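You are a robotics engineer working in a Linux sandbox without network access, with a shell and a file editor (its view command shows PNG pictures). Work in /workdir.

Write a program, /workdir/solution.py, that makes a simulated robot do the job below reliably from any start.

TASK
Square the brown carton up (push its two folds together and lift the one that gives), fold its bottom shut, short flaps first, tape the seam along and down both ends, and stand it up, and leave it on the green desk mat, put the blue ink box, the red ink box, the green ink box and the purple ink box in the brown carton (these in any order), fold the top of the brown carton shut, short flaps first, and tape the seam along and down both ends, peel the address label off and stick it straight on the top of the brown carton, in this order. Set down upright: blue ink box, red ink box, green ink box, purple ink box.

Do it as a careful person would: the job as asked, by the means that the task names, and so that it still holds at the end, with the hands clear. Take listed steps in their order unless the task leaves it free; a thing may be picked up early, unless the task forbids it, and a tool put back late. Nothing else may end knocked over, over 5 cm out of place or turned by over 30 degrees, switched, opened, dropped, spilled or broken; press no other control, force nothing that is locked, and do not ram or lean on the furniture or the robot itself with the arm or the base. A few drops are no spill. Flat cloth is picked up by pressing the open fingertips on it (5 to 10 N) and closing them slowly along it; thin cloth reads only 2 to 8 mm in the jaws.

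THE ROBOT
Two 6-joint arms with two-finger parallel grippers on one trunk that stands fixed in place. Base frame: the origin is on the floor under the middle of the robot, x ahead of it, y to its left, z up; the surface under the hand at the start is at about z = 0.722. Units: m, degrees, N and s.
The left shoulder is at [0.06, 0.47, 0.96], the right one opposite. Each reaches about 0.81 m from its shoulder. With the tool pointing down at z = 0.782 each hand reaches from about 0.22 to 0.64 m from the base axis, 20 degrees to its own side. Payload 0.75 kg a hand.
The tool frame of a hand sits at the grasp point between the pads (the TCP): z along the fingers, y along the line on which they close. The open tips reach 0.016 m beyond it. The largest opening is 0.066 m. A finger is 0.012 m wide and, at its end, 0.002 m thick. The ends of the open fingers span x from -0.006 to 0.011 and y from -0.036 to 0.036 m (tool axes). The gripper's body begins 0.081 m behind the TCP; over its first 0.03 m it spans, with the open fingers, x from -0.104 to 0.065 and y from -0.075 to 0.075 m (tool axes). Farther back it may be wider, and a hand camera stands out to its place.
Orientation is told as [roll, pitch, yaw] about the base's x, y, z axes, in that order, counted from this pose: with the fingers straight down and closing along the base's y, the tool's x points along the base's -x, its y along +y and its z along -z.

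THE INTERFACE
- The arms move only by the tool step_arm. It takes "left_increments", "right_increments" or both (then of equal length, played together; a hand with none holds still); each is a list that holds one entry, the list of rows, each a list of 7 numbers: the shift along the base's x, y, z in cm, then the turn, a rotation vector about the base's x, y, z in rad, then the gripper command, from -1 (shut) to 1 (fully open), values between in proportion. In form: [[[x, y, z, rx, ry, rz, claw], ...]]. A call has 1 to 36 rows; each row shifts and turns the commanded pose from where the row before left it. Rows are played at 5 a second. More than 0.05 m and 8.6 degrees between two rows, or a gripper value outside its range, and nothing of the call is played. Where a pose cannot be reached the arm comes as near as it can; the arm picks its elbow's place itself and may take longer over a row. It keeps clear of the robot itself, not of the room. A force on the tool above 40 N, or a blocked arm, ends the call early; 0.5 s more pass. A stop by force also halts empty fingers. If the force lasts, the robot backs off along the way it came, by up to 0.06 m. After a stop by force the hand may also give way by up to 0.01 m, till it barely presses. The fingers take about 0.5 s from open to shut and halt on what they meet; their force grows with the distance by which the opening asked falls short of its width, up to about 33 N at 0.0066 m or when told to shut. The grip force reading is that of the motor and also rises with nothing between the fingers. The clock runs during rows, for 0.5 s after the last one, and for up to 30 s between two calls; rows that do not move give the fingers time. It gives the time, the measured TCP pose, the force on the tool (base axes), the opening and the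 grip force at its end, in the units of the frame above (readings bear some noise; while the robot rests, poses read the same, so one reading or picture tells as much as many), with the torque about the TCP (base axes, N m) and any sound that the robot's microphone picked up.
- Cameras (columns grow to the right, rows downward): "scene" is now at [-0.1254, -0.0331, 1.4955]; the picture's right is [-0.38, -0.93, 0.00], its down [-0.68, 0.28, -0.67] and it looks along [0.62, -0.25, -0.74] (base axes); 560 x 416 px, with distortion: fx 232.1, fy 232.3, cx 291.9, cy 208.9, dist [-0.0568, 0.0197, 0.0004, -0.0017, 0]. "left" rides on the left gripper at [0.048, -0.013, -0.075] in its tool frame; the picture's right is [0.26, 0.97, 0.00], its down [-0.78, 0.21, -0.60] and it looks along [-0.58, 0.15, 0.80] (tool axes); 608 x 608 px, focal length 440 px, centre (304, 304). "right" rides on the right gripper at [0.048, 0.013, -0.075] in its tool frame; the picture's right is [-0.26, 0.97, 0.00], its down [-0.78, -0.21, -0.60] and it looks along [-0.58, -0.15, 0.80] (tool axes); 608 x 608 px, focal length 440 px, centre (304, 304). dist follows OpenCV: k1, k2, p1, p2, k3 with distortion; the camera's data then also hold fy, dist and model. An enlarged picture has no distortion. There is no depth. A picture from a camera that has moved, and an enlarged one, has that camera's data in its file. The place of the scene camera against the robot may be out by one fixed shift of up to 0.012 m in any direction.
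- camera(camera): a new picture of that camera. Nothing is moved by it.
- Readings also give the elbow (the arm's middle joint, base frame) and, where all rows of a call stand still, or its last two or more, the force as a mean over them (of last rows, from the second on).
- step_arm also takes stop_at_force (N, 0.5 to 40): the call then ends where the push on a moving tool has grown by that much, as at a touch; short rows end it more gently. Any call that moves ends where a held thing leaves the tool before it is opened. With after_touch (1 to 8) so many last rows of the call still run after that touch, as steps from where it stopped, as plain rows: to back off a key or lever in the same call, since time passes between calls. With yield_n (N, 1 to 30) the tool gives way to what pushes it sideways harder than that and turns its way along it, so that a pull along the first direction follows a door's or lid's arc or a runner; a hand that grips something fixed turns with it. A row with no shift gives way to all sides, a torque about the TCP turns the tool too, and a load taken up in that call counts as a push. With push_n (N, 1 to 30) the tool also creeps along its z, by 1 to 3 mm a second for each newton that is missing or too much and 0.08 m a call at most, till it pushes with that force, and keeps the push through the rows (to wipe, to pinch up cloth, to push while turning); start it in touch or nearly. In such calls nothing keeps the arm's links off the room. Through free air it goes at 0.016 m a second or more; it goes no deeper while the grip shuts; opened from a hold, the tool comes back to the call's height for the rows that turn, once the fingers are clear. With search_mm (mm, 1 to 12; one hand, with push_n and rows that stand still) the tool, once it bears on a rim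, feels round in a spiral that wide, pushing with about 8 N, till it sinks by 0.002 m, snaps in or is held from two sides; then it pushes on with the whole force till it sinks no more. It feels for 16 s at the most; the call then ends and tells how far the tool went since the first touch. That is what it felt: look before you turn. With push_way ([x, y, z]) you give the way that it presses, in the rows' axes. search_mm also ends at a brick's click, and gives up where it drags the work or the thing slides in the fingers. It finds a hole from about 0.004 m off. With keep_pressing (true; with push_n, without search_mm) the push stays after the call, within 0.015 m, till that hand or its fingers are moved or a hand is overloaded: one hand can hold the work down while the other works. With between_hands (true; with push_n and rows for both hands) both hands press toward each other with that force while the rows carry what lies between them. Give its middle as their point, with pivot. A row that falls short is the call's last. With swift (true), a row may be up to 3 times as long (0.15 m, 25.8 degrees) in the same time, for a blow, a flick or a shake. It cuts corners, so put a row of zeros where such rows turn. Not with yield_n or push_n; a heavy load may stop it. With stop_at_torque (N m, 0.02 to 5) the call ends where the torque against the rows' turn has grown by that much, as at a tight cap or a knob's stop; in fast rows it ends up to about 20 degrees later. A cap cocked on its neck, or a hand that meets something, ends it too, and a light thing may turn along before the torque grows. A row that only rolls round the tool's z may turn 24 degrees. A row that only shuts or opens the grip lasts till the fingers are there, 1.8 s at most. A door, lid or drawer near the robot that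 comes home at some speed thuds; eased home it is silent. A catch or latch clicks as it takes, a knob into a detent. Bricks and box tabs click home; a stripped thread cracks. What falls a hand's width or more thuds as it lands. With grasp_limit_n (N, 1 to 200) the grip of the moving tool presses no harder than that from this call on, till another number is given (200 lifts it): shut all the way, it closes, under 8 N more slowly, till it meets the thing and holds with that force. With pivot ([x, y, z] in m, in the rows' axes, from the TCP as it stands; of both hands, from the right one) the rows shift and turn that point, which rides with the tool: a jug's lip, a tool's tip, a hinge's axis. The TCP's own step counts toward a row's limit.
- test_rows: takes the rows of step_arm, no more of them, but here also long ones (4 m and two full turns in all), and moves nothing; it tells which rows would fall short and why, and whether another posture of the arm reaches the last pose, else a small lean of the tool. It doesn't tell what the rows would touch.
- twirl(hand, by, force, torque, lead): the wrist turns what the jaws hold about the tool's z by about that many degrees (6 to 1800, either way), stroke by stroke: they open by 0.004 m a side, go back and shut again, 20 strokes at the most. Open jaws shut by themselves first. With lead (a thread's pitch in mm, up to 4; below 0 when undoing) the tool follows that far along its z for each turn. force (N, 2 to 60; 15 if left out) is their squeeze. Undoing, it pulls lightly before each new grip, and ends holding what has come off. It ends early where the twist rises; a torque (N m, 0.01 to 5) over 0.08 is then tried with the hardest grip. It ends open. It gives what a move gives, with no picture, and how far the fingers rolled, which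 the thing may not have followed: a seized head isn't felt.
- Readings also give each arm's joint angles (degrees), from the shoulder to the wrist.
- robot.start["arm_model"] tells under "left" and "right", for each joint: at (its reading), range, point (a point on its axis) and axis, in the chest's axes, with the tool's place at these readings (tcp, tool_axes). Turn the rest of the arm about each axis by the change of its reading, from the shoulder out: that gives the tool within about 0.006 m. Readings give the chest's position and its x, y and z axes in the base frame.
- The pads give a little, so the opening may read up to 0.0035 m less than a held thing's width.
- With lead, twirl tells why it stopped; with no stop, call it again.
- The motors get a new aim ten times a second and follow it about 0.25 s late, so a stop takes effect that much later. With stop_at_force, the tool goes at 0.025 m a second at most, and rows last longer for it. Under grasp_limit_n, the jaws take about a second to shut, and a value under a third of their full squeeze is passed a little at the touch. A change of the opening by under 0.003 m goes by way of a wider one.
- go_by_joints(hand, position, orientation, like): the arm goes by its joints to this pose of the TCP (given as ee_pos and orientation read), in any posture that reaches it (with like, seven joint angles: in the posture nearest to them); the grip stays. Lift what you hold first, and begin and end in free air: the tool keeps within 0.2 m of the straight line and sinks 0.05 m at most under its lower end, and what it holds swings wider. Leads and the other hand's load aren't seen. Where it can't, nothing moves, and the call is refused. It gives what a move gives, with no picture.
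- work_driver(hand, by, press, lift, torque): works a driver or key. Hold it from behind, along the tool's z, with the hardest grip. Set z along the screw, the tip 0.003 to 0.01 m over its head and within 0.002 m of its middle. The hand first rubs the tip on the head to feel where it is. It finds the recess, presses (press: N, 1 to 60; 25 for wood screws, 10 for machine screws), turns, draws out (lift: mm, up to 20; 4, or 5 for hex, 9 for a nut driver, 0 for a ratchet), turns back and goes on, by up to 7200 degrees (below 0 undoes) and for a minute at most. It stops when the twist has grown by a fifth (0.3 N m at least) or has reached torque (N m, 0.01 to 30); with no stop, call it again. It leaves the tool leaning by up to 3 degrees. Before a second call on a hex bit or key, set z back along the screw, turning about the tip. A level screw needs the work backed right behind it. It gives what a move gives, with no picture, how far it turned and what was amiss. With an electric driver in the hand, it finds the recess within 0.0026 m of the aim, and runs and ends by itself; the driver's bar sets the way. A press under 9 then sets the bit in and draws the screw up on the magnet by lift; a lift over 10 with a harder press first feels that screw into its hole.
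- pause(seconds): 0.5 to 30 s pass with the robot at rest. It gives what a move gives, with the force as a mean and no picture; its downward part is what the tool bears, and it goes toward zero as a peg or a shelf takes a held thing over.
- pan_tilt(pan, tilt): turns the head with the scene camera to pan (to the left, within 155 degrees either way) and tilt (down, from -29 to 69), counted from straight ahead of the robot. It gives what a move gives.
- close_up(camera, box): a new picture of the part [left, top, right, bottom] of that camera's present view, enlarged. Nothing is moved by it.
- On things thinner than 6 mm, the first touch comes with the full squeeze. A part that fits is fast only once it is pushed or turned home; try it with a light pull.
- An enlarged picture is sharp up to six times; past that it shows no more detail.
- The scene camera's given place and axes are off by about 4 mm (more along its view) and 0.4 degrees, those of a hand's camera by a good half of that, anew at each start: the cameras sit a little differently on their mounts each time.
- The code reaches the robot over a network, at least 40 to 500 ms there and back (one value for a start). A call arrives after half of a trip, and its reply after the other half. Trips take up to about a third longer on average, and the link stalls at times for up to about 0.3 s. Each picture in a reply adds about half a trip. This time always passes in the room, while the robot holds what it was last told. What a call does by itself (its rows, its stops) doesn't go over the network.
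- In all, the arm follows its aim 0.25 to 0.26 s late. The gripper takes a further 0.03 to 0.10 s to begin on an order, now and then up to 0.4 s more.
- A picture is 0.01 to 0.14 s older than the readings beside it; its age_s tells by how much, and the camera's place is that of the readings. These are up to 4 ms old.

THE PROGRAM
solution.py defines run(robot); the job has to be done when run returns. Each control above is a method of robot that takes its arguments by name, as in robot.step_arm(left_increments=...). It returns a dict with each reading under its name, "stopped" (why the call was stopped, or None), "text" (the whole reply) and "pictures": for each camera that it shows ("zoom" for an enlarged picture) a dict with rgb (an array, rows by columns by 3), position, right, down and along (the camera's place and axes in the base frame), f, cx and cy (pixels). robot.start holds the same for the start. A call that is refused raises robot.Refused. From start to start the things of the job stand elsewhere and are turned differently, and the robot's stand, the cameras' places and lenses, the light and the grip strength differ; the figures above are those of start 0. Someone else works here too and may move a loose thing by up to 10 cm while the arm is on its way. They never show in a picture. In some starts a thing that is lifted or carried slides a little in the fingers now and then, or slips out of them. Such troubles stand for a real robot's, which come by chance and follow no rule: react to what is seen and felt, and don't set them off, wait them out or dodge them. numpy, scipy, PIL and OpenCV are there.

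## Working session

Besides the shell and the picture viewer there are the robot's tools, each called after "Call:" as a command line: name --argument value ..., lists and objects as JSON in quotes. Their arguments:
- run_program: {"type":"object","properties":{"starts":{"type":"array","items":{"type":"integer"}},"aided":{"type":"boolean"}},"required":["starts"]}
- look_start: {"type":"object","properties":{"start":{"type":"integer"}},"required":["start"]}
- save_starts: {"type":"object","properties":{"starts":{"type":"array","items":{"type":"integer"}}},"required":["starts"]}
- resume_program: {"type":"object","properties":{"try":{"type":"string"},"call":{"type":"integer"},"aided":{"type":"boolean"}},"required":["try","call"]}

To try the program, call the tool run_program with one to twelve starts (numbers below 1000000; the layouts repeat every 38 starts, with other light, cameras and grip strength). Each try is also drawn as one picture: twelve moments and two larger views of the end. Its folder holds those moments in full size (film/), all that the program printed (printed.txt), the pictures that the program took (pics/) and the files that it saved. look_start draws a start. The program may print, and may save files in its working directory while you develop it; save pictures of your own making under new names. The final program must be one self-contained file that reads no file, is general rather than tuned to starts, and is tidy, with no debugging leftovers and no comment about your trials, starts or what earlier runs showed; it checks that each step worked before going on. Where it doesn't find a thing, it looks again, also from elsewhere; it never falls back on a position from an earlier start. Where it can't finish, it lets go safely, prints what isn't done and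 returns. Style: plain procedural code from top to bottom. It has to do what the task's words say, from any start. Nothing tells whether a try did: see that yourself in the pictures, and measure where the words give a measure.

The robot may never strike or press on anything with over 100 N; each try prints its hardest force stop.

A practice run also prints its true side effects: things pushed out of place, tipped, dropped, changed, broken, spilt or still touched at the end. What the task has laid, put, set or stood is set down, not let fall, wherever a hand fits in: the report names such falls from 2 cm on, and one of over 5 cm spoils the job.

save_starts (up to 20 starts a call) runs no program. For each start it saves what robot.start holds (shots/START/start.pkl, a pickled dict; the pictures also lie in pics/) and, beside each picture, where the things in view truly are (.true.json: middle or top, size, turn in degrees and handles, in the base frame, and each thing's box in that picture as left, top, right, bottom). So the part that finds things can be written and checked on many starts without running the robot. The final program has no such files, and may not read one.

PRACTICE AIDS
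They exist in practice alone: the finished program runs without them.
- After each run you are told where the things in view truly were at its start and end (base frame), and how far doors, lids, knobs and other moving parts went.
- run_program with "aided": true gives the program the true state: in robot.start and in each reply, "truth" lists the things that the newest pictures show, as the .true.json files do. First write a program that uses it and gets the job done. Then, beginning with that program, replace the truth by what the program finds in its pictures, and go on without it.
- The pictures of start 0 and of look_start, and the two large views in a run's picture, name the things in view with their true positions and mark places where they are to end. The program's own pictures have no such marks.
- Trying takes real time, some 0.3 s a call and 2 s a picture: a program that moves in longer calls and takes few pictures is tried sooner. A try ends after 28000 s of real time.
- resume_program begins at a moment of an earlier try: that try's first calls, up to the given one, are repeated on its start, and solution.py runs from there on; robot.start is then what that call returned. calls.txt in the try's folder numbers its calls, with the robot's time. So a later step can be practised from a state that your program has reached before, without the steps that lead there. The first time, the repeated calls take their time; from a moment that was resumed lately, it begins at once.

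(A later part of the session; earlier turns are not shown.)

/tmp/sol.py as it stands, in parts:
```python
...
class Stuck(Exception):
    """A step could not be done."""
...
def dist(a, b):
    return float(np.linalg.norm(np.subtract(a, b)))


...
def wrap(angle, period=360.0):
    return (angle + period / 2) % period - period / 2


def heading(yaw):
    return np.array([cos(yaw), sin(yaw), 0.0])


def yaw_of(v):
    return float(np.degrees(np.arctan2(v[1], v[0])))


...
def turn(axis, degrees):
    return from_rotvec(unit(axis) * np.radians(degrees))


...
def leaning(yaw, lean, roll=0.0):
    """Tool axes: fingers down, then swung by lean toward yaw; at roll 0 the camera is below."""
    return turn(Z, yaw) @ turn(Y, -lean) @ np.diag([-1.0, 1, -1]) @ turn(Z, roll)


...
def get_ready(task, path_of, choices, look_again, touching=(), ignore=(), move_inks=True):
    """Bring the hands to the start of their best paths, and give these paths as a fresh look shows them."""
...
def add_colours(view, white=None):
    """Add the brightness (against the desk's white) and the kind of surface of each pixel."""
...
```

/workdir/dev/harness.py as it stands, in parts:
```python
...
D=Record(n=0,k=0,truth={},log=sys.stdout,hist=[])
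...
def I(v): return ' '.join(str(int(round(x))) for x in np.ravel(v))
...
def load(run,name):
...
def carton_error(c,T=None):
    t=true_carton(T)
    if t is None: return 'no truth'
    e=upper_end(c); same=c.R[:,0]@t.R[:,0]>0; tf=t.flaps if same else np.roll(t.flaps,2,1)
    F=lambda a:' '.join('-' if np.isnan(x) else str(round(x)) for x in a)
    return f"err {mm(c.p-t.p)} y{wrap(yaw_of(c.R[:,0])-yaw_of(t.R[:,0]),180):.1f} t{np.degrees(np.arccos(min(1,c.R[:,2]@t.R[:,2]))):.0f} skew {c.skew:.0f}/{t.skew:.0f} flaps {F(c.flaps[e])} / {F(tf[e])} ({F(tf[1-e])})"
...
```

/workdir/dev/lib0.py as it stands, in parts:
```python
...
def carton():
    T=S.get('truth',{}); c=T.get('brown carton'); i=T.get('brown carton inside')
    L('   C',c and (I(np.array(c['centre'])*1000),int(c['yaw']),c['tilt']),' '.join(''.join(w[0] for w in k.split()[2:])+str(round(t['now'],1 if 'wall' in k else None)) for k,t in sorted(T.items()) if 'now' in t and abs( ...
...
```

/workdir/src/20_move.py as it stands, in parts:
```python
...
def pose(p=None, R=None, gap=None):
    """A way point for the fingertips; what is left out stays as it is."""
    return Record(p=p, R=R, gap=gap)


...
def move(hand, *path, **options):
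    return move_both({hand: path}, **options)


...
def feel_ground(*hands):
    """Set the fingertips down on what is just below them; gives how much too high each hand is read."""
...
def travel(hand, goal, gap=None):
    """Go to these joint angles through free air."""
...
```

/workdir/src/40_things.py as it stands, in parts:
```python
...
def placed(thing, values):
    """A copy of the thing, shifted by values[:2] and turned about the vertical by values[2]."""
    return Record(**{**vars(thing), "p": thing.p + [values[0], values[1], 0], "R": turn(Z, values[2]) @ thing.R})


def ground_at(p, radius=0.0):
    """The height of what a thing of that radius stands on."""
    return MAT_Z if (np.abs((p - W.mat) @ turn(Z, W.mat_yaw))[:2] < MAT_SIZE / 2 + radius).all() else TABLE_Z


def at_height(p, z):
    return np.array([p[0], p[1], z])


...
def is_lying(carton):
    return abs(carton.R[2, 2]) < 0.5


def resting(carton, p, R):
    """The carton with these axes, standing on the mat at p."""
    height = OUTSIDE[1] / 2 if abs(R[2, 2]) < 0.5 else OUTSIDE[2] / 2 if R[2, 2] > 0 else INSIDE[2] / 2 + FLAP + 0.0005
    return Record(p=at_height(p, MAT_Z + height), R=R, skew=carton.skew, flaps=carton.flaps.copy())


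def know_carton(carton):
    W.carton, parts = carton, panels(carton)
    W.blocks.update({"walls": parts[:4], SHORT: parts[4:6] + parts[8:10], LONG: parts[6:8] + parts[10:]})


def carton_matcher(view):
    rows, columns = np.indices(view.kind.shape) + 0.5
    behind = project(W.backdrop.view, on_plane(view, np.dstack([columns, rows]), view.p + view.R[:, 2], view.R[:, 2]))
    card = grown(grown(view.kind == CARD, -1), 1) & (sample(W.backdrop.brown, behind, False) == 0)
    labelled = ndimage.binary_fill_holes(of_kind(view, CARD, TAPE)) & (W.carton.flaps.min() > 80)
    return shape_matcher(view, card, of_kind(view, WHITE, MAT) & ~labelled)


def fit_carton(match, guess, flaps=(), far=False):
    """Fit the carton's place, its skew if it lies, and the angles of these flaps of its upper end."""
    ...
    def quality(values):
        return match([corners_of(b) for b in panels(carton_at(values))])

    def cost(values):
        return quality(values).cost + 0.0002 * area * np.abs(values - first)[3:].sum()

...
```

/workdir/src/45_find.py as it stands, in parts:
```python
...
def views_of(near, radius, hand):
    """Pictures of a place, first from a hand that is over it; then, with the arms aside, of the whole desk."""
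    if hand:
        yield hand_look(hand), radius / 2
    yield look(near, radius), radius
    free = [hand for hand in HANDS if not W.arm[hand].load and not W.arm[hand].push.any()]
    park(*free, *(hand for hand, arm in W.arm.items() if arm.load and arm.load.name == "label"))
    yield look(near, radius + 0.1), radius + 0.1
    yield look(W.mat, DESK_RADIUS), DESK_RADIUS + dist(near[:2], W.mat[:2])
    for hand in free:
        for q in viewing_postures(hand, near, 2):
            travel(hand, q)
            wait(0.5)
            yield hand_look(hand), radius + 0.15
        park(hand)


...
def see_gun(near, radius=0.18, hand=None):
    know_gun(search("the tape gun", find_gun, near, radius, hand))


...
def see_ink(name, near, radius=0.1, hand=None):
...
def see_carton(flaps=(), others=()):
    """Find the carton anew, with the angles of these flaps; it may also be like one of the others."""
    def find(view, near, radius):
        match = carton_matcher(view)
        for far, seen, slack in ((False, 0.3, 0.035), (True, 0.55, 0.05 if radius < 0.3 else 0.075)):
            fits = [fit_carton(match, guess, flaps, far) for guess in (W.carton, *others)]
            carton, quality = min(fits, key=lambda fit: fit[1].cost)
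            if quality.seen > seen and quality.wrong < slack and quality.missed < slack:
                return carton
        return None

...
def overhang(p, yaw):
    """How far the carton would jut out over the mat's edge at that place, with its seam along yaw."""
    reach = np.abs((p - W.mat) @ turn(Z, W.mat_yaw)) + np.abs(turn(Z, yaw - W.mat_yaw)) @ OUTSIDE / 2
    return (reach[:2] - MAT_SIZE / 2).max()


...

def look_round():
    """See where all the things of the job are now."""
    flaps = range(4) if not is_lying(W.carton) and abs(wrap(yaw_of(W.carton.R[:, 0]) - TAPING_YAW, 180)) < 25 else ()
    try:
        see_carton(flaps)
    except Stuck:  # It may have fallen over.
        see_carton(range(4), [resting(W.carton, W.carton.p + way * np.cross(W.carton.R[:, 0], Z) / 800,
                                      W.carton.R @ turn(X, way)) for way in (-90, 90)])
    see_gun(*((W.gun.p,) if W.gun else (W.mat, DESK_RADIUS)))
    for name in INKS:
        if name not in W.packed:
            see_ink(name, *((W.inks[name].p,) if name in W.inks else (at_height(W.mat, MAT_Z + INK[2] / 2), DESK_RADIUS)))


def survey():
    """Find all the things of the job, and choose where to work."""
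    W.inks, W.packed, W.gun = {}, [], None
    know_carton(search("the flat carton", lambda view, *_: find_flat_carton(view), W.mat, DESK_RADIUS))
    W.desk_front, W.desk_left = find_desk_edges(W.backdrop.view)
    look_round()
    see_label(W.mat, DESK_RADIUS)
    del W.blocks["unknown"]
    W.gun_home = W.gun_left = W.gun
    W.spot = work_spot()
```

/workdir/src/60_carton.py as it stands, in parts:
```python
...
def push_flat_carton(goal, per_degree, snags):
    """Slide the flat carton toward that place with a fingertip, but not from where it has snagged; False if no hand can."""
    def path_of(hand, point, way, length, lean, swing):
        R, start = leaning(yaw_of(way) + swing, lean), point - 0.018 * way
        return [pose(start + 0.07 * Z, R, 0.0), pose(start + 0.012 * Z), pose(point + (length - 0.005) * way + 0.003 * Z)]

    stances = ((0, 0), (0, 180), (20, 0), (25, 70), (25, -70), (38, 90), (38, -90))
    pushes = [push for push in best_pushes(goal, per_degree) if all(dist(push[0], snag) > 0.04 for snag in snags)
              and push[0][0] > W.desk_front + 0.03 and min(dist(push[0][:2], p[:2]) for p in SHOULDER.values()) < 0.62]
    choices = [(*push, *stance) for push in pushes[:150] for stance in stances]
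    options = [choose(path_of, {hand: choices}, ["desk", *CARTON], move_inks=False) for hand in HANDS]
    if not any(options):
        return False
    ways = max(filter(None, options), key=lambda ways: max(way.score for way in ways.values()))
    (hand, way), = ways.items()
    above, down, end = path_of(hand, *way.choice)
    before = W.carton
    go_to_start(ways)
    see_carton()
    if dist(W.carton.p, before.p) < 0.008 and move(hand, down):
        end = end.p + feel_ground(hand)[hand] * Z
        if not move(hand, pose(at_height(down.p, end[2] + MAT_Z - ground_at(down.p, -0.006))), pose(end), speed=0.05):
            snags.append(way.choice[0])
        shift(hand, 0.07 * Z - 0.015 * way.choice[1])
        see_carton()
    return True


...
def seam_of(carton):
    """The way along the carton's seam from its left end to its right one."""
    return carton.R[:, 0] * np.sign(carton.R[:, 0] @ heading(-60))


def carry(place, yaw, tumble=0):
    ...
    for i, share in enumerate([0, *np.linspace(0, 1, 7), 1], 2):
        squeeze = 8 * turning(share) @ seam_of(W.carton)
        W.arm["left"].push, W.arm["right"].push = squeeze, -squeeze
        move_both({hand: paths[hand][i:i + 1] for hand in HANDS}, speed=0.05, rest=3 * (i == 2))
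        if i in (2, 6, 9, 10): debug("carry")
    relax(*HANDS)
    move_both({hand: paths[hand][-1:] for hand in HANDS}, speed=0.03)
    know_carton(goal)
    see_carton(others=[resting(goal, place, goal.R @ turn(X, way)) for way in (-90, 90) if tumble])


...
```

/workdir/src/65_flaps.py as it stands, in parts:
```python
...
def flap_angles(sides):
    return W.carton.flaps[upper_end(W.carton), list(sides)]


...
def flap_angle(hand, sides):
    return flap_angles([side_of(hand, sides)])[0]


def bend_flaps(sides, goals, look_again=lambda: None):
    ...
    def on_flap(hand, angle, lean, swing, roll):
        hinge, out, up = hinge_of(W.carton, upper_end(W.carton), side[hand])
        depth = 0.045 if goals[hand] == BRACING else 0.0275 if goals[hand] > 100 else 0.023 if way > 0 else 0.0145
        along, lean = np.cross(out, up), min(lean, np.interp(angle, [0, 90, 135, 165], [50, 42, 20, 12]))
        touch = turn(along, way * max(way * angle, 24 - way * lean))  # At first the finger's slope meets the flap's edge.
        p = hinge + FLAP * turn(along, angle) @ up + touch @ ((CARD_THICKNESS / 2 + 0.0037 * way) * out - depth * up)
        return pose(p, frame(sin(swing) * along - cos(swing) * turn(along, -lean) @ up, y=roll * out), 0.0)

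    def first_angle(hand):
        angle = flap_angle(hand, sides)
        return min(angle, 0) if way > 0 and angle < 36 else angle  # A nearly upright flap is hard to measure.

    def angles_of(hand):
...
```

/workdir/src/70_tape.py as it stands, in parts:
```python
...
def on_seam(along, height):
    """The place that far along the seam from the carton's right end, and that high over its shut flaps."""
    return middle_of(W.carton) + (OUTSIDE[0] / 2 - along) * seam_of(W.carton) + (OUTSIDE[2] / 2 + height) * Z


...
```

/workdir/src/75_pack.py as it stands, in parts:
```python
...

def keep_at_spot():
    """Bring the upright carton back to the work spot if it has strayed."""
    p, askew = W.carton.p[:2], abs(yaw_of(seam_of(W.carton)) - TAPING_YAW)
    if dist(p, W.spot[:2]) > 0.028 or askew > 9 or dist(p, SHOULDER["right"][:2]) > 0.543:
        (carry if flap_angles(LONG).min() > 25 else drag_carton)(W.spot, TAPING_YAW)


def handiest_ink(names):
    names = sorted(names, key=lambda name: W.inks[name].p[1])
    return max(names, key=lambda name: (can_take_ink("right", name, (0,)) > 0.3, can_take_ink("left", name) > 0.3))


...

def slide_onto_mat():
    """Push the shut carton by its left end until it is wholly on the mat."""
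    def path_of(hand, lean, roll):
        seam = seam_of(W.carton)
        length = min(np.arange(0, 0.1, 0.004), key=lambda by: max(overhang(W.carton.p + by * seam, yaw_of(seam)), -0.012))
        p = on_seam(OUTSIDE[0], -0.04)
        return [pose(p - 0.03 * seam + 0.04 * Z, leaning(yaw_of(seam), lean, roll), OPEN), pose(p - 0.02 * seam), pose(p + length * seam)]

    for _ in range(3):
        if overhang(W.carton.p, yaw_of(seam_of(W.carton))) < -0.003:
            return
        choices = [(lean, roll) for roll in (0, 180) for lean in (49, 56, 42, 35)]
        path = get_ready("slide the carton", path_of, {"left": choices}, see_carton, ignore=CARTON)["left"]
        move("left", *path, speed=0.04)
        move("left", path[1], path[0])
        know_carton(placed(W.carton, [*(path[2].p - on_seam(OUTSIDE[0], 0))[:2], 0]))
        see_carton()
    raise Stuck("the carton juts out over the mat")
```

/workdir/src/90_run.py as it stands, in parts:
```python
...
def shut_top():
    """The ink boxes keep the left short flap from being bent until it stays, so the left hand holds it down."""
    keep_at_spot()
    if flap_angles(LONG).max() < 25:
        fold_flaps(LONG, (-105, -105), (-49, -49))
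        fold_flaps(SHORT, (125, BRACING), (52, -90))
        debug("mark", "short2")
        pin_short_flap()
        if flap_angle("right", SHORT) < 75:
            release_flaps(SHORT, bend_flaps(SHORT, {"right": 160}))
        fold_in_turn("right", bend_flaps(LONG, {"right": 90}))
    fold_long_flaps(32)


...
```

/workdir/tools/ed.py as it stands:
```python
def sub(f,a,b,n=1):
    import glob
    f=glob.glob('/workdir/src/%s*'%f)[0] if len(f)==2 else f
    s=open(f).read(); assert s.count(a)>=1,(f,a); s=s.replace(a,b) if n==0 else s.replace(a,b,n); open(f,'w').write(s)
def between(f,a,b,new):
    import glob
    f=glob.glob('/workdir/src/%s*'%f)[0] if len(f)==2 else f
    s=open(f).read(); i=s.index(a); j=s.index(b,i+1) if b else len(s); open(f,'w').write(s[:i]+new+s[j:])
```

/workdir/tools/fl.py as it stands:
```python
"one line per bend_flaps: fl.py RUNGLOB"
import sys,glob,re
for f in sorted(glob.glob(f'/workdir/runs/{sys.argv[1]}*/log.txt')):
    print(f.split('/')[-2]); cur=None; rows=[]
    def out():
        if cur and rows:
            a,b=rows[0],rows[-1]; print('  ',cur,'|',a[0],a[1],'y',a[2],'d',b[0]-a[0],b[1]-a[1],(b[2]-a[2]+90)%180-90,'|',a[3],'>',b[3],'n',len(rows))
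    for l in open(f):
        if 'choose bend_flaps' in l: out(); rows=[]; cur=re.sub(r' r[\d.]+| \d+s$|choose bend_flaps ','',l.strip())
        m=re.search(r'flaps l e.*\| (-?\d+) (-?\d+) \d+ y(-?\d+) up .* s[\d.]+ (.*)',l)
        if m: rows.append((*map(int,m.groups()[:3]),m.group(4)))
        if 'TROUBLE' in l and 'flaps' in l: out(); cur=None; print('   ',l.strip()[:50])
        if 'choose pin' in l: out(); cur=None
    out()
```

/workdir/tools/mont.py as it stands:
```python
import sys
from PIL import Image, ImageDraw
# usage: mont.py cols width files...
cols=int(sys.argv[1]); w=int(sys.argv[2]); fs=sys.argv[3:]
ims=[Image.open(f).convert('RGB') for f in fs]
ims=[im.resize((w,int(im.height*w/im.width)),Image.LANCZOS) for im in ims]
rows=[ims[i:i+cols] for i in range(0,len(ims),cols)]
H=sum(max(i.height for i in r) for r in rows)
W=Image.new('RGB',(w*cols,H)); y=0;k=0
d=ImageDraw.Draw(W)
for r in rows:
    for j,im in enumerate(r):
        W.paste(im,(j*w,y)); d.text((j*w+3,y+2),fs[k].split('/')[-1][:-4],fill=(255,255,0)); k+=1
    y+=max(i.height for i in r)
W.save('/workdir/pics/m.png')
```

```bash
cd /workdir && grep -E '^(52[5-9]|53[0-9]) ' runs/071_start94/log.txt | cut -c1-150;  grep -E '^(58[4-9]|59[0-9]) ' runs/071_start84/log.txt | cut -c1-150; for r in runs/071_* runs/070_* runs/069_*; do python3 tools/fl.py $(basename $r) | grep -E 'l\((0|-15|15),.*r\(' | grep -vE '\| -?[0-9] [0-9-]+ -?[0-9] [0-9-]+ >' ; done
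```

```text
525 flaps l e -7 -7 5 F 5 -16 -1 | r e -1 2 2 F 11 8 1 | 454 -125 779 y-32 up 0 0 90 s89.1 -34 -10 -57 -9
526 flaps l e -7 -6 4 F 3 -12 -2 | r e -2 2 3 F 9 8 0 | 453 -125 779 y-32 up 0 0 90 s89.1 -34 -11 -57 -10
527 flaps l e -4 -5 5 F 5 -16 -1 | r e -3 4 4 F 9 10 2 | 454 -124 779 y-32 up 0 0 90 s89.1 -34 -20 -57 -17
528 flaps l e 0 0 2 F 2 -13 0 | r e -3 3 4 F 10 10 4 | 454 -124 779 y-32 up 0 0 90 s89.1 -34 -32 -57 -25
529 flaps l e -2 -4 6 F 4 -13 0 | r e -4 0 1 F 9 9 2 | 454 -124 779 y-32 up 0 0 90 s89.1 -34 -35 -57 -37
530 flaps l e -3 -5 8 F 3 -13 1 | r e -2 -1 2 F 8 7 2 | 454 -124 779 y-32 up 0 0 90 s89.1 -34 -40 -57 -45
531 flaps l e -2 -2 6 F 1 -11 2 | r e -1 -3 2 F 9 7 2 | 454 -124 779 y-32 up 0 0 90 s89.1 -34 -44 -57 -46
532 flaps l e 26 28 3 F 1 0 0 | r e 1 -7 2 F 6 3 0 | 447 -141 789 y-34 up 0 8 82 s89.1 -34 -30 -57 -26
533 flaps l e 12 15 -1 F 0 -1 2 | r e 1 -7 0 F 6 3 1 | 437 -151 788 y-31 up 0 7 83 s89.1 -34 -26 -57 -23
534 flaps l e 6 10 -5 F -1 1 3 | r e 2 -4 3 F 2 1 4 | 436 -153 789 y-31 up 0 8 82 s89.1 -34 -26 -57 -23
535 flaps l e 2 3 -1 F 0 1 2 | r e -2 -5 -4 F -1 0 2 | 433 -159 795 y-31 up 0 14 76 s89.1 -34 -26 - -23
536 flaps l e 1 0 -1 F 0 2 1 | r e 0 -3 0 F 0 0 3 | 432 -159 795 y-31 up 0 15 75 s89.1 -34 -26 - -23
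537 flaps l e 1 0 1 F 1 -1 2 | r e 0 -3 1 F 2 0 3 | 431 -162 797 y-31 up 0 17 73 s89.1 -34 -26 - -23
538 flaps l e 2 0 1 F 0 0 3 | r e 0 -4 7 F -7 -7 20 | 431 -162 797 y-31 up 0 17 73 s89.1 -34 -26 - -23
584 flaps l e -9 -6 1 F 5 -13 -1 | r e -2 4 2 F 8 8 0 | 389 -117 779 y-35 up 0 0 90 s90.3 -35 -10 -56 -9
585 flaps l e -7 -3 1 F 4 -14 -3 | r e -4 3 2 F 8 9 0 | 389 -117 779 y-35 up 0 0 90 s90.3 -35 -12 -56 -11
586 flaps l e -6 -3 1 F 1 -13 0 | r e -4 4 3 F 7 9 1 | 389 -117 779 y-35 up 0 0 90 s90.3 -35 -20 -56 -18
587 flaps l e -3 0 -1 F 1 -12 0 | r e -3 4 2 F 8 10 3 | 389 -117 779 y-35 up 0 0 90 s90.3 -35 -31 -56 -26
588 flaps l e -4 -3 1 F 3 -13 0 | r e -4 2 1 F 7 8 2 | 389 -117 779 y-35 up 0 0 90 s90.3 -35 -35 -56 -37
589 flaps l e -7 -5 4 F 2 -13 1 | r e -1 -1 1 F 7 7 3 | 389 -117 779 y-35 up 0 0 90 s90.3 -35 -39 -56 -46
590 flaps l e -5 -2 3 F 1 -11 0 | r e -1 -1 1 F 7 6 3 | 389 -117 779 y-35 up 0 0 90 s90.3 -35 -43 -56 -46
591 flaps l e 1 4 4 F -2 -5 6 | r e -1 -1 0 F 7 6 4 | 389 -117 779 y-35 up 0 0 90 s90.3 -35 -56 -56 -55
592 flaps l e 11 18 -11 F -1 -1 6 | r e -1 -1 1 F 5 6 4 | 389 -117 779 y-35 up 0 0 90 s90.2 -35 -82 - -62
593 flaps l e 1 5 -3 F -1 -1 6 | r e -2 -1 0 F 1 2 7 | 389 -117 779 y-35 up 0 0 90 s90.2 -35 -80 -56 -72
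594 flaps l e -1 0 3 F -2 0 6 | r e -2 -1 -1 F 1 1 7 | 389 -117 779 y-35 up 0 0 90 s90.2 -35 -82 -56 -82
595 flaps l e -2 0 2 F -1 -1 6 | r e -2 -1 -1 F 1 1 7 | 389 -117 779 y-35 up 0 0 90 s90.2 -35 -91 -56 -90
596 flaps l e -1 3 -2 F -1 4 5 | r e -2 -1 0 F 1 1 7 | 389 -117 779 y-35 up 0 0 90 s90.2 -35 -104 -56 -97
597 flaps l e 0 5 -1 F -1 4 5 | r e -1 0 0 F -1 1 7 | 389 -117 779 y-35 up 0 0 90 s90.2 - -110 - -106
599 flaps l e 0 5 -1 F -2 5 6 | r e -1 0 -1 F 0 0 7 | 389 -117 779 y-35 up 0 0 90 s90.2 - -110 - -106
   621 l(0,48,1) r(0,20,-1) | 426 -144 y -34 d -7 -13 2 | -31 -5 -58 -6 > -31 -67 - -112 n 16
   651 l(0,48,1) r(0,0,-1) | 412 -154 y -29 d -1 -1 0 | -31 -37 -58 -68 > - -116 - -104 n 9
   603 l(0,48,1) r(0,20,-1) | 412 -129 y -30 d 2 2 0 | -34 -6 -57 1 > -34 -114 - -108 n 15
   565 l(0,48,1) r(0,20,-1) | 418 -126 y -31 d 0 -1 0 | -33 -5 -55 -2 > -33 -110 - -108 n 16
   573 l(0,48,1) r(0,20,-1) | 390 -117 y -34 d -1 0 -1 | -35 -4 -56 -4 > - -110 - -106 n 16
   700 l(0,48,1) r(0,20,-1) | 452 -131 y -34 d -33 -63 0 | -34 -4 -58 -3 > -34 -63 - -23 n 16
   552 l(0,48,1) r(0,20,-1) | 412 -129 y -29 d 0 0 0 | -33 -3 -55 -2 > -33 -113 - -107 n 15
   513 l(0,48,1) r(0,20,-1) | 454 -125 y -31 d -23 -36 0 | -34 -4 -57 -2 > -34 -26 - -23 n 16
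   565 l(0,48,1) r(0,0,-1) | 454 -121 y -35 d 0 0 0 | -34 -33 -56 -27 > -34 -110 - -105 n 12
   674 l(0,48,1) r(0,20,-1) | 428 -152 y -28 d 1 -1 -1 | -32 -4 -59 -3 > -32 -114 - -106 n 16
```

```bash
cd /workdir; grep -v ' flaps [lr]' runs/071_start84/log.txt | grep -E '^(69[0-9]|7[0-9][0-9]|8[0-3][0-9]) carton' | cut -c1-150; grep -E '^(8[0-9]|9[0-9]|TROU)' runs/071_start63/log.txt | cut -c1-200 | head -12; python3 tools/mont.py 4 400 $(ls runs/071_start87/s*.png | awk -F_ '$3>=731 && $3<=751' | tail -8)
```

```text
695 carton 393 -117 -35 no truth q 82 3 2 x1
699 carton 394 -117 -34 err 4 0 2 y0.4 t0 skew 90/90 flaps -19 -73 -55 -62 / -35 -67 -56 -64 (90 - - -) q 77 2 2 x1
733 carton 377 -107 -35 err 1 1 2 y0.0 t0 skew 90/90 flaps -21 -73 42 -62 / -38 -67 66 -64 (90 - - 90) q 92 2 2 x1
736 carton 380 -108 -35 err 3 1 2 y0.4 t0 skew 91/90 flaps -21 -73 42 -62 / -38 -67 66 -64 (90 - - -) q 62 2 2 x1
766 carton 366 -99 -34 err 3 0 2 y-0.1 t0 skew 91/90 flaps -16 -73 37 -62 / -28 -67 66 -64 (90 - - 90) q 93 2 2 x1
770 carton 367 -99 -34 err 3 0 2 y0.1 t0 skew 91/90 flaps -16 -73 37 -62 / -28 -67 66 -64 (90 - - -) q 64 2 2 x1
796 carton 365 -98 -34 err 2 1 2 y-0.0 t0 skew 91/90 flaps -27 -73 41 -62 / -38 -67 70 -64 (90 - - 90) q 92 2 2 x1
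800 carton 364 -96 -35 err 1 2 2 y-0.2 t0 skew 89/90 flaps -27 -73 41 -62 / -38 -67 70 -64 (90 - - -) q 63 2 2 x1
830 carton 350 -89 -34 err 2 1 2 y0.2 t0 skew 92/90 flaps -22 -73 44 -62 / -28 -67 70 -64 (90 - - 90) q 92 2 2 x1
835 carton 349 -90 -34 no truth q 92 2 2 x1
82 ground {'r': 1.3}
85 carton 511 -32 -90 err 2 0 0 y-0.1 t0 skew 2/2 flaps 0 0 0 0 / 0 - - 0 (0 0 - 0) q 98 1 1 x1
85 choose path_to_folds l(45,90,0) r0.45 r(30,90,-28) r1.00 0s
85 choose push_flat_carton None 0s
85 choose push_flat_carton r(591 -274 722,-507 862 0,0.015,0,0) r1.00 0s
87 carton 511 -31 -89 err 2 0 0 y-0.1 t0 skew 2/2 flaps 0 0 0 0 / 0 0 - 0 (0 - - 0) q 98 1 1 x1
90 ground {'r': 1.3}
93 carton 508 -25 -89 err 2 0 0 y0.1 t0 skew 2/2 flaps 0 0 0 0 / 0 0 - 0 (0 - - 0) q 98 1 1 x1
93 choose path_to_folds l(45,90,0) r0.45 r(30,90,-15) r0.91 0s
93 choose push_flat_carton None 0s
93 choose push_flat_carton r(635 -251 722,-872 489 0,0.015,25,-70) r0.07 0s
95 carton 508 -26 -89 err 2 -1 0 y0.1 t0 skew 2/2 flaps 0 0 0 0 / 0 0 - 0 (0 - - 0) q 98 1 1 x1
```

View /workdir/pics/m.png

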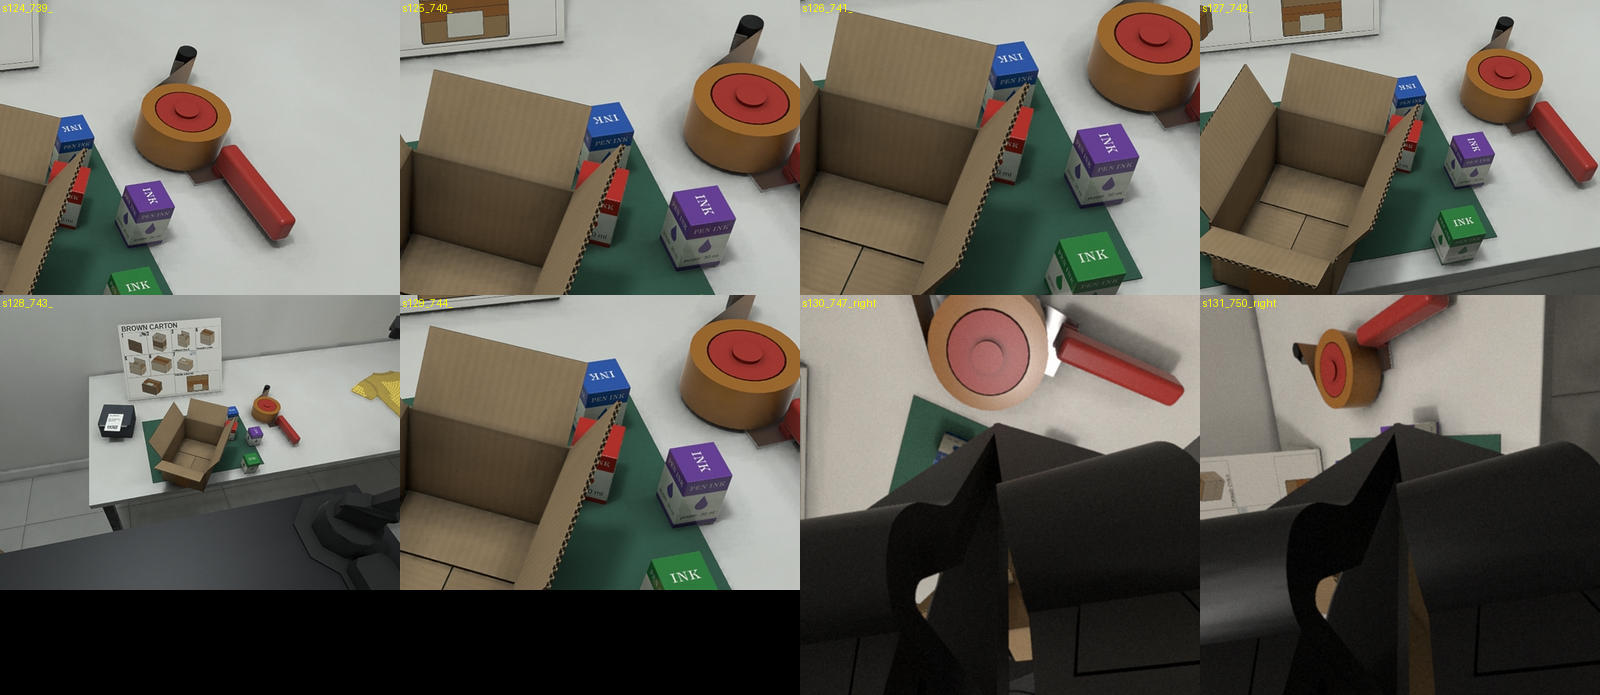

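```bash
cd /workdir && cp -r src /tmp/src_071 && PYTHONPATH=tools python3 - <<'E'
from ed import *
sub('65','''        depth = 0.045 if goals[hand] == BRACING else 0.0275 if goals[hand] > 100 else 0.023 if way > 0 else 0.0145
''','''        depth = 0.045 if goals[hand] == BRACING else 0.0275 if goals[hand] > 100 else 0.023
        depth -= np.interp(angle, [-45, -20], [0, 0.0085]) * (way < 0)
''')
sub('65','''        angle = flap_angle(hand, sides)
        return min(angle, 0) if way > 0 and angle < 36 else angle  # A nearly upright flap is hard to measure.
''','''        """A nearly upright flap is hard to measure, so the finger begins farther out."""
        angle = flap_angle(hand, sides)
        return angle if way < 0 or angle > 36 else min(angle, 0 if angle > -12 else -36)
''')
sub('90','(125, BRACING), (52, -90)','(125, BRACING), (30, -90)')
between('75','def keep_at_spot','def handiest_ink','''def keep_at_spot():
    """Bring the upright carton back to the work spot if it has strayed."""
    p, askew, folded = W.carton.p[:2], abs(yaw_of(seam_of(W.carton)) - TAPING_YAW), flap_angles(LONG).min() > 25
    if max(dist(p, W.spot[:2]) / 0.028, askew / 9) > (1.8 if folded else 1) or dist(p, SHOULDER["right"][:2]) > 0.543:
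        (carry if folded else drag_carton)(W.spot, TAPING_YAW)


''')
between('75','def slide_onto_mat',None,'''def slide_onto_mat():
    """Push the shut carton by its left end until it is wholly on the mat."""
    def shove():
        yaw = yaw_of(seam_of(W.carton))
        shoves = [length * heading(yaw + slant) for slant in (0, -12, 12, -24, 24) for length in np.arange(0, 0.12, 0.004)]
        return min(shoves, key=lambda by: max(overhang(W.carton.p + by, yaw), -0.012))

    def path_of(hand, lean, side, roll):
        seam, p = seam_of(W.carton), on_seam(OUTSIDE[0], -0.045)
        R = turn(seam, side) @ leaning(yaw_of(seam), lean, roll)
        return [pose(p - 0.03 * seam + 0.04 * Z, R, OPEN), pose(p - 0.02 * seam), pose(p), pose(p + shove())]

    for _ in range(4):
        if overhang(W.carton.p, yaw_of(seam_of(W.carton))) < -0.003:
            return
        choices = [(lean, side, roll) for side in (0, 25, -25, 45) for roll in (0, 180) for lean in (49, 56, 42, 35, 28, 20)]
        path = get_ready("slide the carton", path_of, {"left": choices}, see_carton, ignore=CARTON)["left"]
        move("left", *path, speed=0.04)
        move("left", path[1], path[0])
        know_carton(placed(W.carton, shove()))
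        see_carton()
    raise Stuck("the carton juts out over the mat")
''')
sub('60','''        return [pose(start + 0.07 * Z, R, 0.0), pose(start + 0.012 * Z), pose(point + (length - 0.005) * way + 0.003 * Z)]
''','''        return [pose(start + 0.07 * Z, R, 0.0), pose(start - 0.004 * Z), pose(point + (length - 0.005) * way)]
''')
sub('60','''    above, down, end = path_of(hand, *way.choice)
''','''    start, end = (at_height(aim.p, MAT_Z + 0.003) for aim in path_of(hand, *way.choice)[1:])
''')
sub('60','''and move(hand, down):
        end = end.p + feel_ground(hand)[hand] * Z
        if not move(hand, pose(at_height(down.p, end[2] + MAT_Z - ground_at(down.p, -0.006))), pose(end), speed=0.05):
''','''and move(hand, pose(start + 0.009 * Z)):
        high = feel_ground(hand)[hand]
        if not move(hand, pose(start + (high + MAT_Z - ground_at(start, -0.006)) * Z), pose(end + high * Z), speed=0.05):
''')
sub('45','travel(hand, q)\n','travel(hand, q, OPEN)\n')
between('45','def look_round','def survey','''def fallen(carton):
    """The ways in which the carton may have fallen over, with its loose flaps bent or still straight."""
    for way, flaps in product((-90, 90), (carton.flaps, carton.flaps * (carton.flaps.min(1, keepdims=True) > 80))):
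        toward = np.sign(way) * np.cross(carton.R[:, 0], Z)
        yield resting(Record(skew=carton.skew, flaps=flaps), carton.p + (0.15 if toward[0] > 0 else 0.04) * toward,
                      carton.R @ turn(X, way))


def look_round():
    """See where the things of the job are now; an ink box that the carton hides is looked for when it is needed."""
    flaps = range(4) if not is_lying(W.carton) and abs(wrap(yaw_of(W.carton.R[:, 0]) - TAPING_YAW, 180)) < 25 else ()
    try:
        see_carton(flaps)
    except Stuck:
        see_carton(range(4), list(fallen(W.carton)))
    see_gun(W.gun.p)
    for name in INKS:
        if name not in W.inks:
            see_ink(name, at_height(W.mat, MAT_Z + INK[2] / 2), DESK_RADIUS)
        elif name not in W.packed:
            with suppress(Stuck):
                see_ink(name, W.inks[name].p)


''')
sub('45','W.inks, W.packed, W.gun = {}, [], None','W.inks, W.packed = {}, []')
sub('45','''    look_round()
    see_label''','''    see_gun(W.mat, DESK_RADIUS)
    look_round()
    see_label''')
sub('40','''        return quality(values).cost + 0.0002 * area * np.abs(values - first)[3:].sum()''','''        return quality(values).cost + 0.0002 * area * np.abs(values - first)[3:].sum()''')
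E
cat > /tmp/t97.py <<'E'
exec(open('/workdir/dev/harness.py').read())
import glob
fs=sorted(glob.glob('/workdir/runs/071_start97/s*_3[0-3]*_*.pkl'),key=lambda f:int(f.split('/')[-1].split('_')[1]))
for f in fs:
    n=int(f.split('/')[-1].split('_')[1])
    if not 325<n<333: continue
    v,T,s,now=pickle.load(open(f,'rb')); load('071_start97',n); D.now=now
    print(f.split('/')[-1],W.carton.flaps)
    view=full(v) if 'full' in globals() else None
E
sed -n 1,40p tools/cf.py
```

```text
"carton fit on saved views: cf.py flaps run:call ..."
import sys; sys.path.insert(0,'/workdir/dev')
from harness import *
ims=[]
for a in sys.argv[2:]:
    run,c=a.split(':'); load(run,int(c)); f=glob.glob(f'/workdir/runs/{run}*/s*_{c}_*.pkl')[0]
    v,T,st,now=pickle.load(open(f,'rb')); v=add_colours(v,W.white[f.split('_')[-1][:-4] if f.split('_')[-1][:-4] in HANDS else 'scene']) or v
    m=carton_matcher(v); fl=[int(x) for x in sys.argv[1] if x.isdigit()]
    for far in (False,True):
        k,q=fit_carton(m,W.carton,fl,far); print(a,far,carton_error(k,T),'q',I([100*q.seen,100*q.wrong,100*q.missed]))
    im=v.rgb.copy(); pal=np.array([(255,255,255),(0,120,0),(170,120,60),(255,150,0),(255,0,0),(0,0,255),(0,255,0),(160,0,200),(0,0,0),(90,90,90)],np.uint8); kd=np.ascontiguousarray(pal[v.kind])
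    for b in panels(k):
        h=cv2.convexHull(project(v,corners_of(b)).astype(np.float32)).astype(np.int32); cv2.polylines(kd,[h],True,(0,255,255),1)
    ims.append(cv2.resize(np.vstack([im,kd]),(330,490),interpolation=cv2.INTER_AREA))
Image.fromarray(np.hstack(ims)).save('/workdir/pics/m.png')
```

```bash
cd /workdir && PYTHONPATH=tools python3 - <<'E'
from ed import *
sub('45','''            fits = [fit_carton(match, guess, flaps, far) for guess in (W.carton, *others)]
            carton, quality = min(fits, key=lambda fit: fit[1].cost)
''','''            fits = [(*fit_carton(match, guess, flaps, far), guess) for guess in (W.carton, *others)]
            carton, quality, _ = min(fits, key=lambda fit: fit[1].cost + 0.2 * fit[1].area * dist(fit[0].p, fit[2].p))
''')
sub('60','''    see_carton(others=[resting(goal, place, goal.R @ turn(X, way)) for way in (-90, 90) if tumble])''','''    see_carton(others=fallen(goal) if tumble else ())''')
between('45','def fallen','def look_round','''def fallen(carton):
    """The ways in which the carton may have fallen over, with its loose flaps bent or still straight."""
    straight, ways = carton.flaps * (carton.flaps.min(1, keepdims=True) > 80), []
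    for roll, flaps in product((-90, 90), [carton.flaps] + [straight] * (np.abs(carton.flaps - straight).max() > 20)):
        toward = np.sign(roll) * np.cross(carton.R[:, 0], Z)
        place = carton.p + (0.15 if toward[0] > 0 else 0.04) * toward
        ways.append(resting(Record(skew=carton.skew, flaps=flaps), place, carton.R @ turn(X, roll)))
    return ways


''')
sub('45','list(fallen(W.carton))','fallen(W.carton)')
E
cat > /tmp/t97.py <<'E'
import sys; sys.path.insert(0,'/workdir/dev')
from harness import *
fs=sorted(glob.glob('/workdir/runs/071_start97/s*_.pkl'),key=lambda f:int(f.split('/')[-1].split('_')[1]))
for f in fs:
    n=int(f.split('/')[-1].split('_')[1])
    if not (n in(251,258) or 308<n<333): continue
    v,T,s,now=pickle.load(open(f,'rb')); load('071_start97',n); v=add_colours(v,W.white['scene']) or v
    m=carton_matcher(v)
    for far in (False,True):
        t0=time.time()
        fits=[(*fit_carton(m,g,range(4) if n>300 else (),far),g) for g in (W.carton,*fallen(W.carton))]
        k,q,_=min(fits, key=lambda fit: fit[1].cost + 0.2 * fit[1].area * dist(fit[0].p, fit[2].p))
        print(n,far,carton_error(k,T),'q',I([100*q.seen,100*q.wrong,100*q.missed]),round(time.time()-t0))
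E
python3 /tmp/t97.py
```

```text
Traceback (most recent call last):
  File "/tmp/t97.py", line 11, in <module>
    fits=[(*fit_carton(m,g,range(4) if n>300 else (),far),g) for g in (W.carton,*fallen(W.carton))]
                                                                                 ~~~~~~^^^^^^^^^^
  File "/workdir/src/45_find.py", line 90, in fallen
    for roll, flaps in product((-90, 90), [carton.flaps] + [straight] * (np.abs(carton.flaps - straight).max() > 20)):
                                                           ~~~~~~~~~~~^~~~~~~~~~~~~~~~~~~~~~~~~~~~~~~~~~~~~~~~~~~~~~
TypeError: can't multiply sequence by non-int of type 'numpy.bool'
```

```bash
cd /workdir && sed -i 's/\[straight\] \* (np.abs(carton.flaps - straight).max() > 20)/[straight] * int(np.abs(carton.flaps - straight).max() > 20)/' src/45_find.py && python3 /tmp/t97.py
```

```text
251 False err -13 -45 9 y-1.7 t69 skew 111/72 flaps 0 0 0 0 / 0 0 0 0 (0 2 -1 -1) q 94 3 6 5
251 True err -12 -45 9 y-1.4 t69 skew 111/72 flaps 0 0 0 0 / 0 0 0 0 (0 2 -1 -1) q 94 4 6 5
258 False err -10 -46 2 y3.5 t59 skew 110/72 flaps 0 0 0 0 / 0 2 0 0 (0 2 -1 -1) q 93 5 4 4
258 True err -9 -49 2 y3.5 t59 skew 112/72 flaps 0 0 0 0 / 0 2 0 0 (0 2 -1 -1) q 93 5 4 5
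310 False err 21 -36 0 y-0.0 t180 skew 107/71 flaps 3 -3 14 2 / 0 1 -1 -1 (0 1 0 0) q 93 3 0 7
310 True err 1 -1 0 y-0.1 t0 skew 72/71 flaps 2 -2 0 -3 / 0 1 0 0 (0 1 -1 -1) q 94 1 0 9
311 False err 17 -35 0 y1.3 t179 skew 105/71 flaps -4 -8 5 2 / 0 1 -1 -1 (0 1 0 0) q 91 2 0 7
311 True err 2 -2 0 y-0.2 t0 skew 73/71 flaps 4 1 0 -4 / 0 1 0 0 (0 1 -1 -1) q 93 2 0 8
312 False err -2 -7 0 y0.7 t1 skew 75/71 flaps 15 14 1 -10 / 0 1 0 0 (0 1 -1 -1) q 93 1 1 6
312 True err 2 -3 0 y0.2 t0 skew 75/71 flaps 4 0 3 1 / 0 1 0 0 (0 1 -1 -1) q 93 2 0 8
327 False err 20 -36 0 y0.2 t180 skew 107/71 flaps 3 -6 1 -9 / 0 1 -1 -1 (0 1 0 0) q 93 2 0 7
327 True err 2 -3 0 y-0.0 t0 skew 73/71 flaps 1 -4 -1 -2 / 0 1 0 0 (0 1 -1 -1) q 94 1 0 9
328 False err 18 -34 0 y0.6 t179 skew 104/71 flaps 8 -5 2 -2 / 0 1 -1 -1 (0 1 0 0) q 93 2 0 7
328 True err 2 -2 0 y0.1 t0 skew 73/71 flaps 2 -1 1 -2 / 0 1 0 0 (0 1 -1 -1) q 93 1 0 8
329 False err -2 -7 0 y-0.1 t0 skew 75/71 flaps 17 17 17 -13 / 0 1 0 0 (0 1 -1 -1) q 94 1 1 6
329 True err 0 -4 0 y0.5 t0 skew 73/71 flaps 9 4 0 -6 / 0 1 0 0 (0 1 -1 -1) q 92 2 0 7
```

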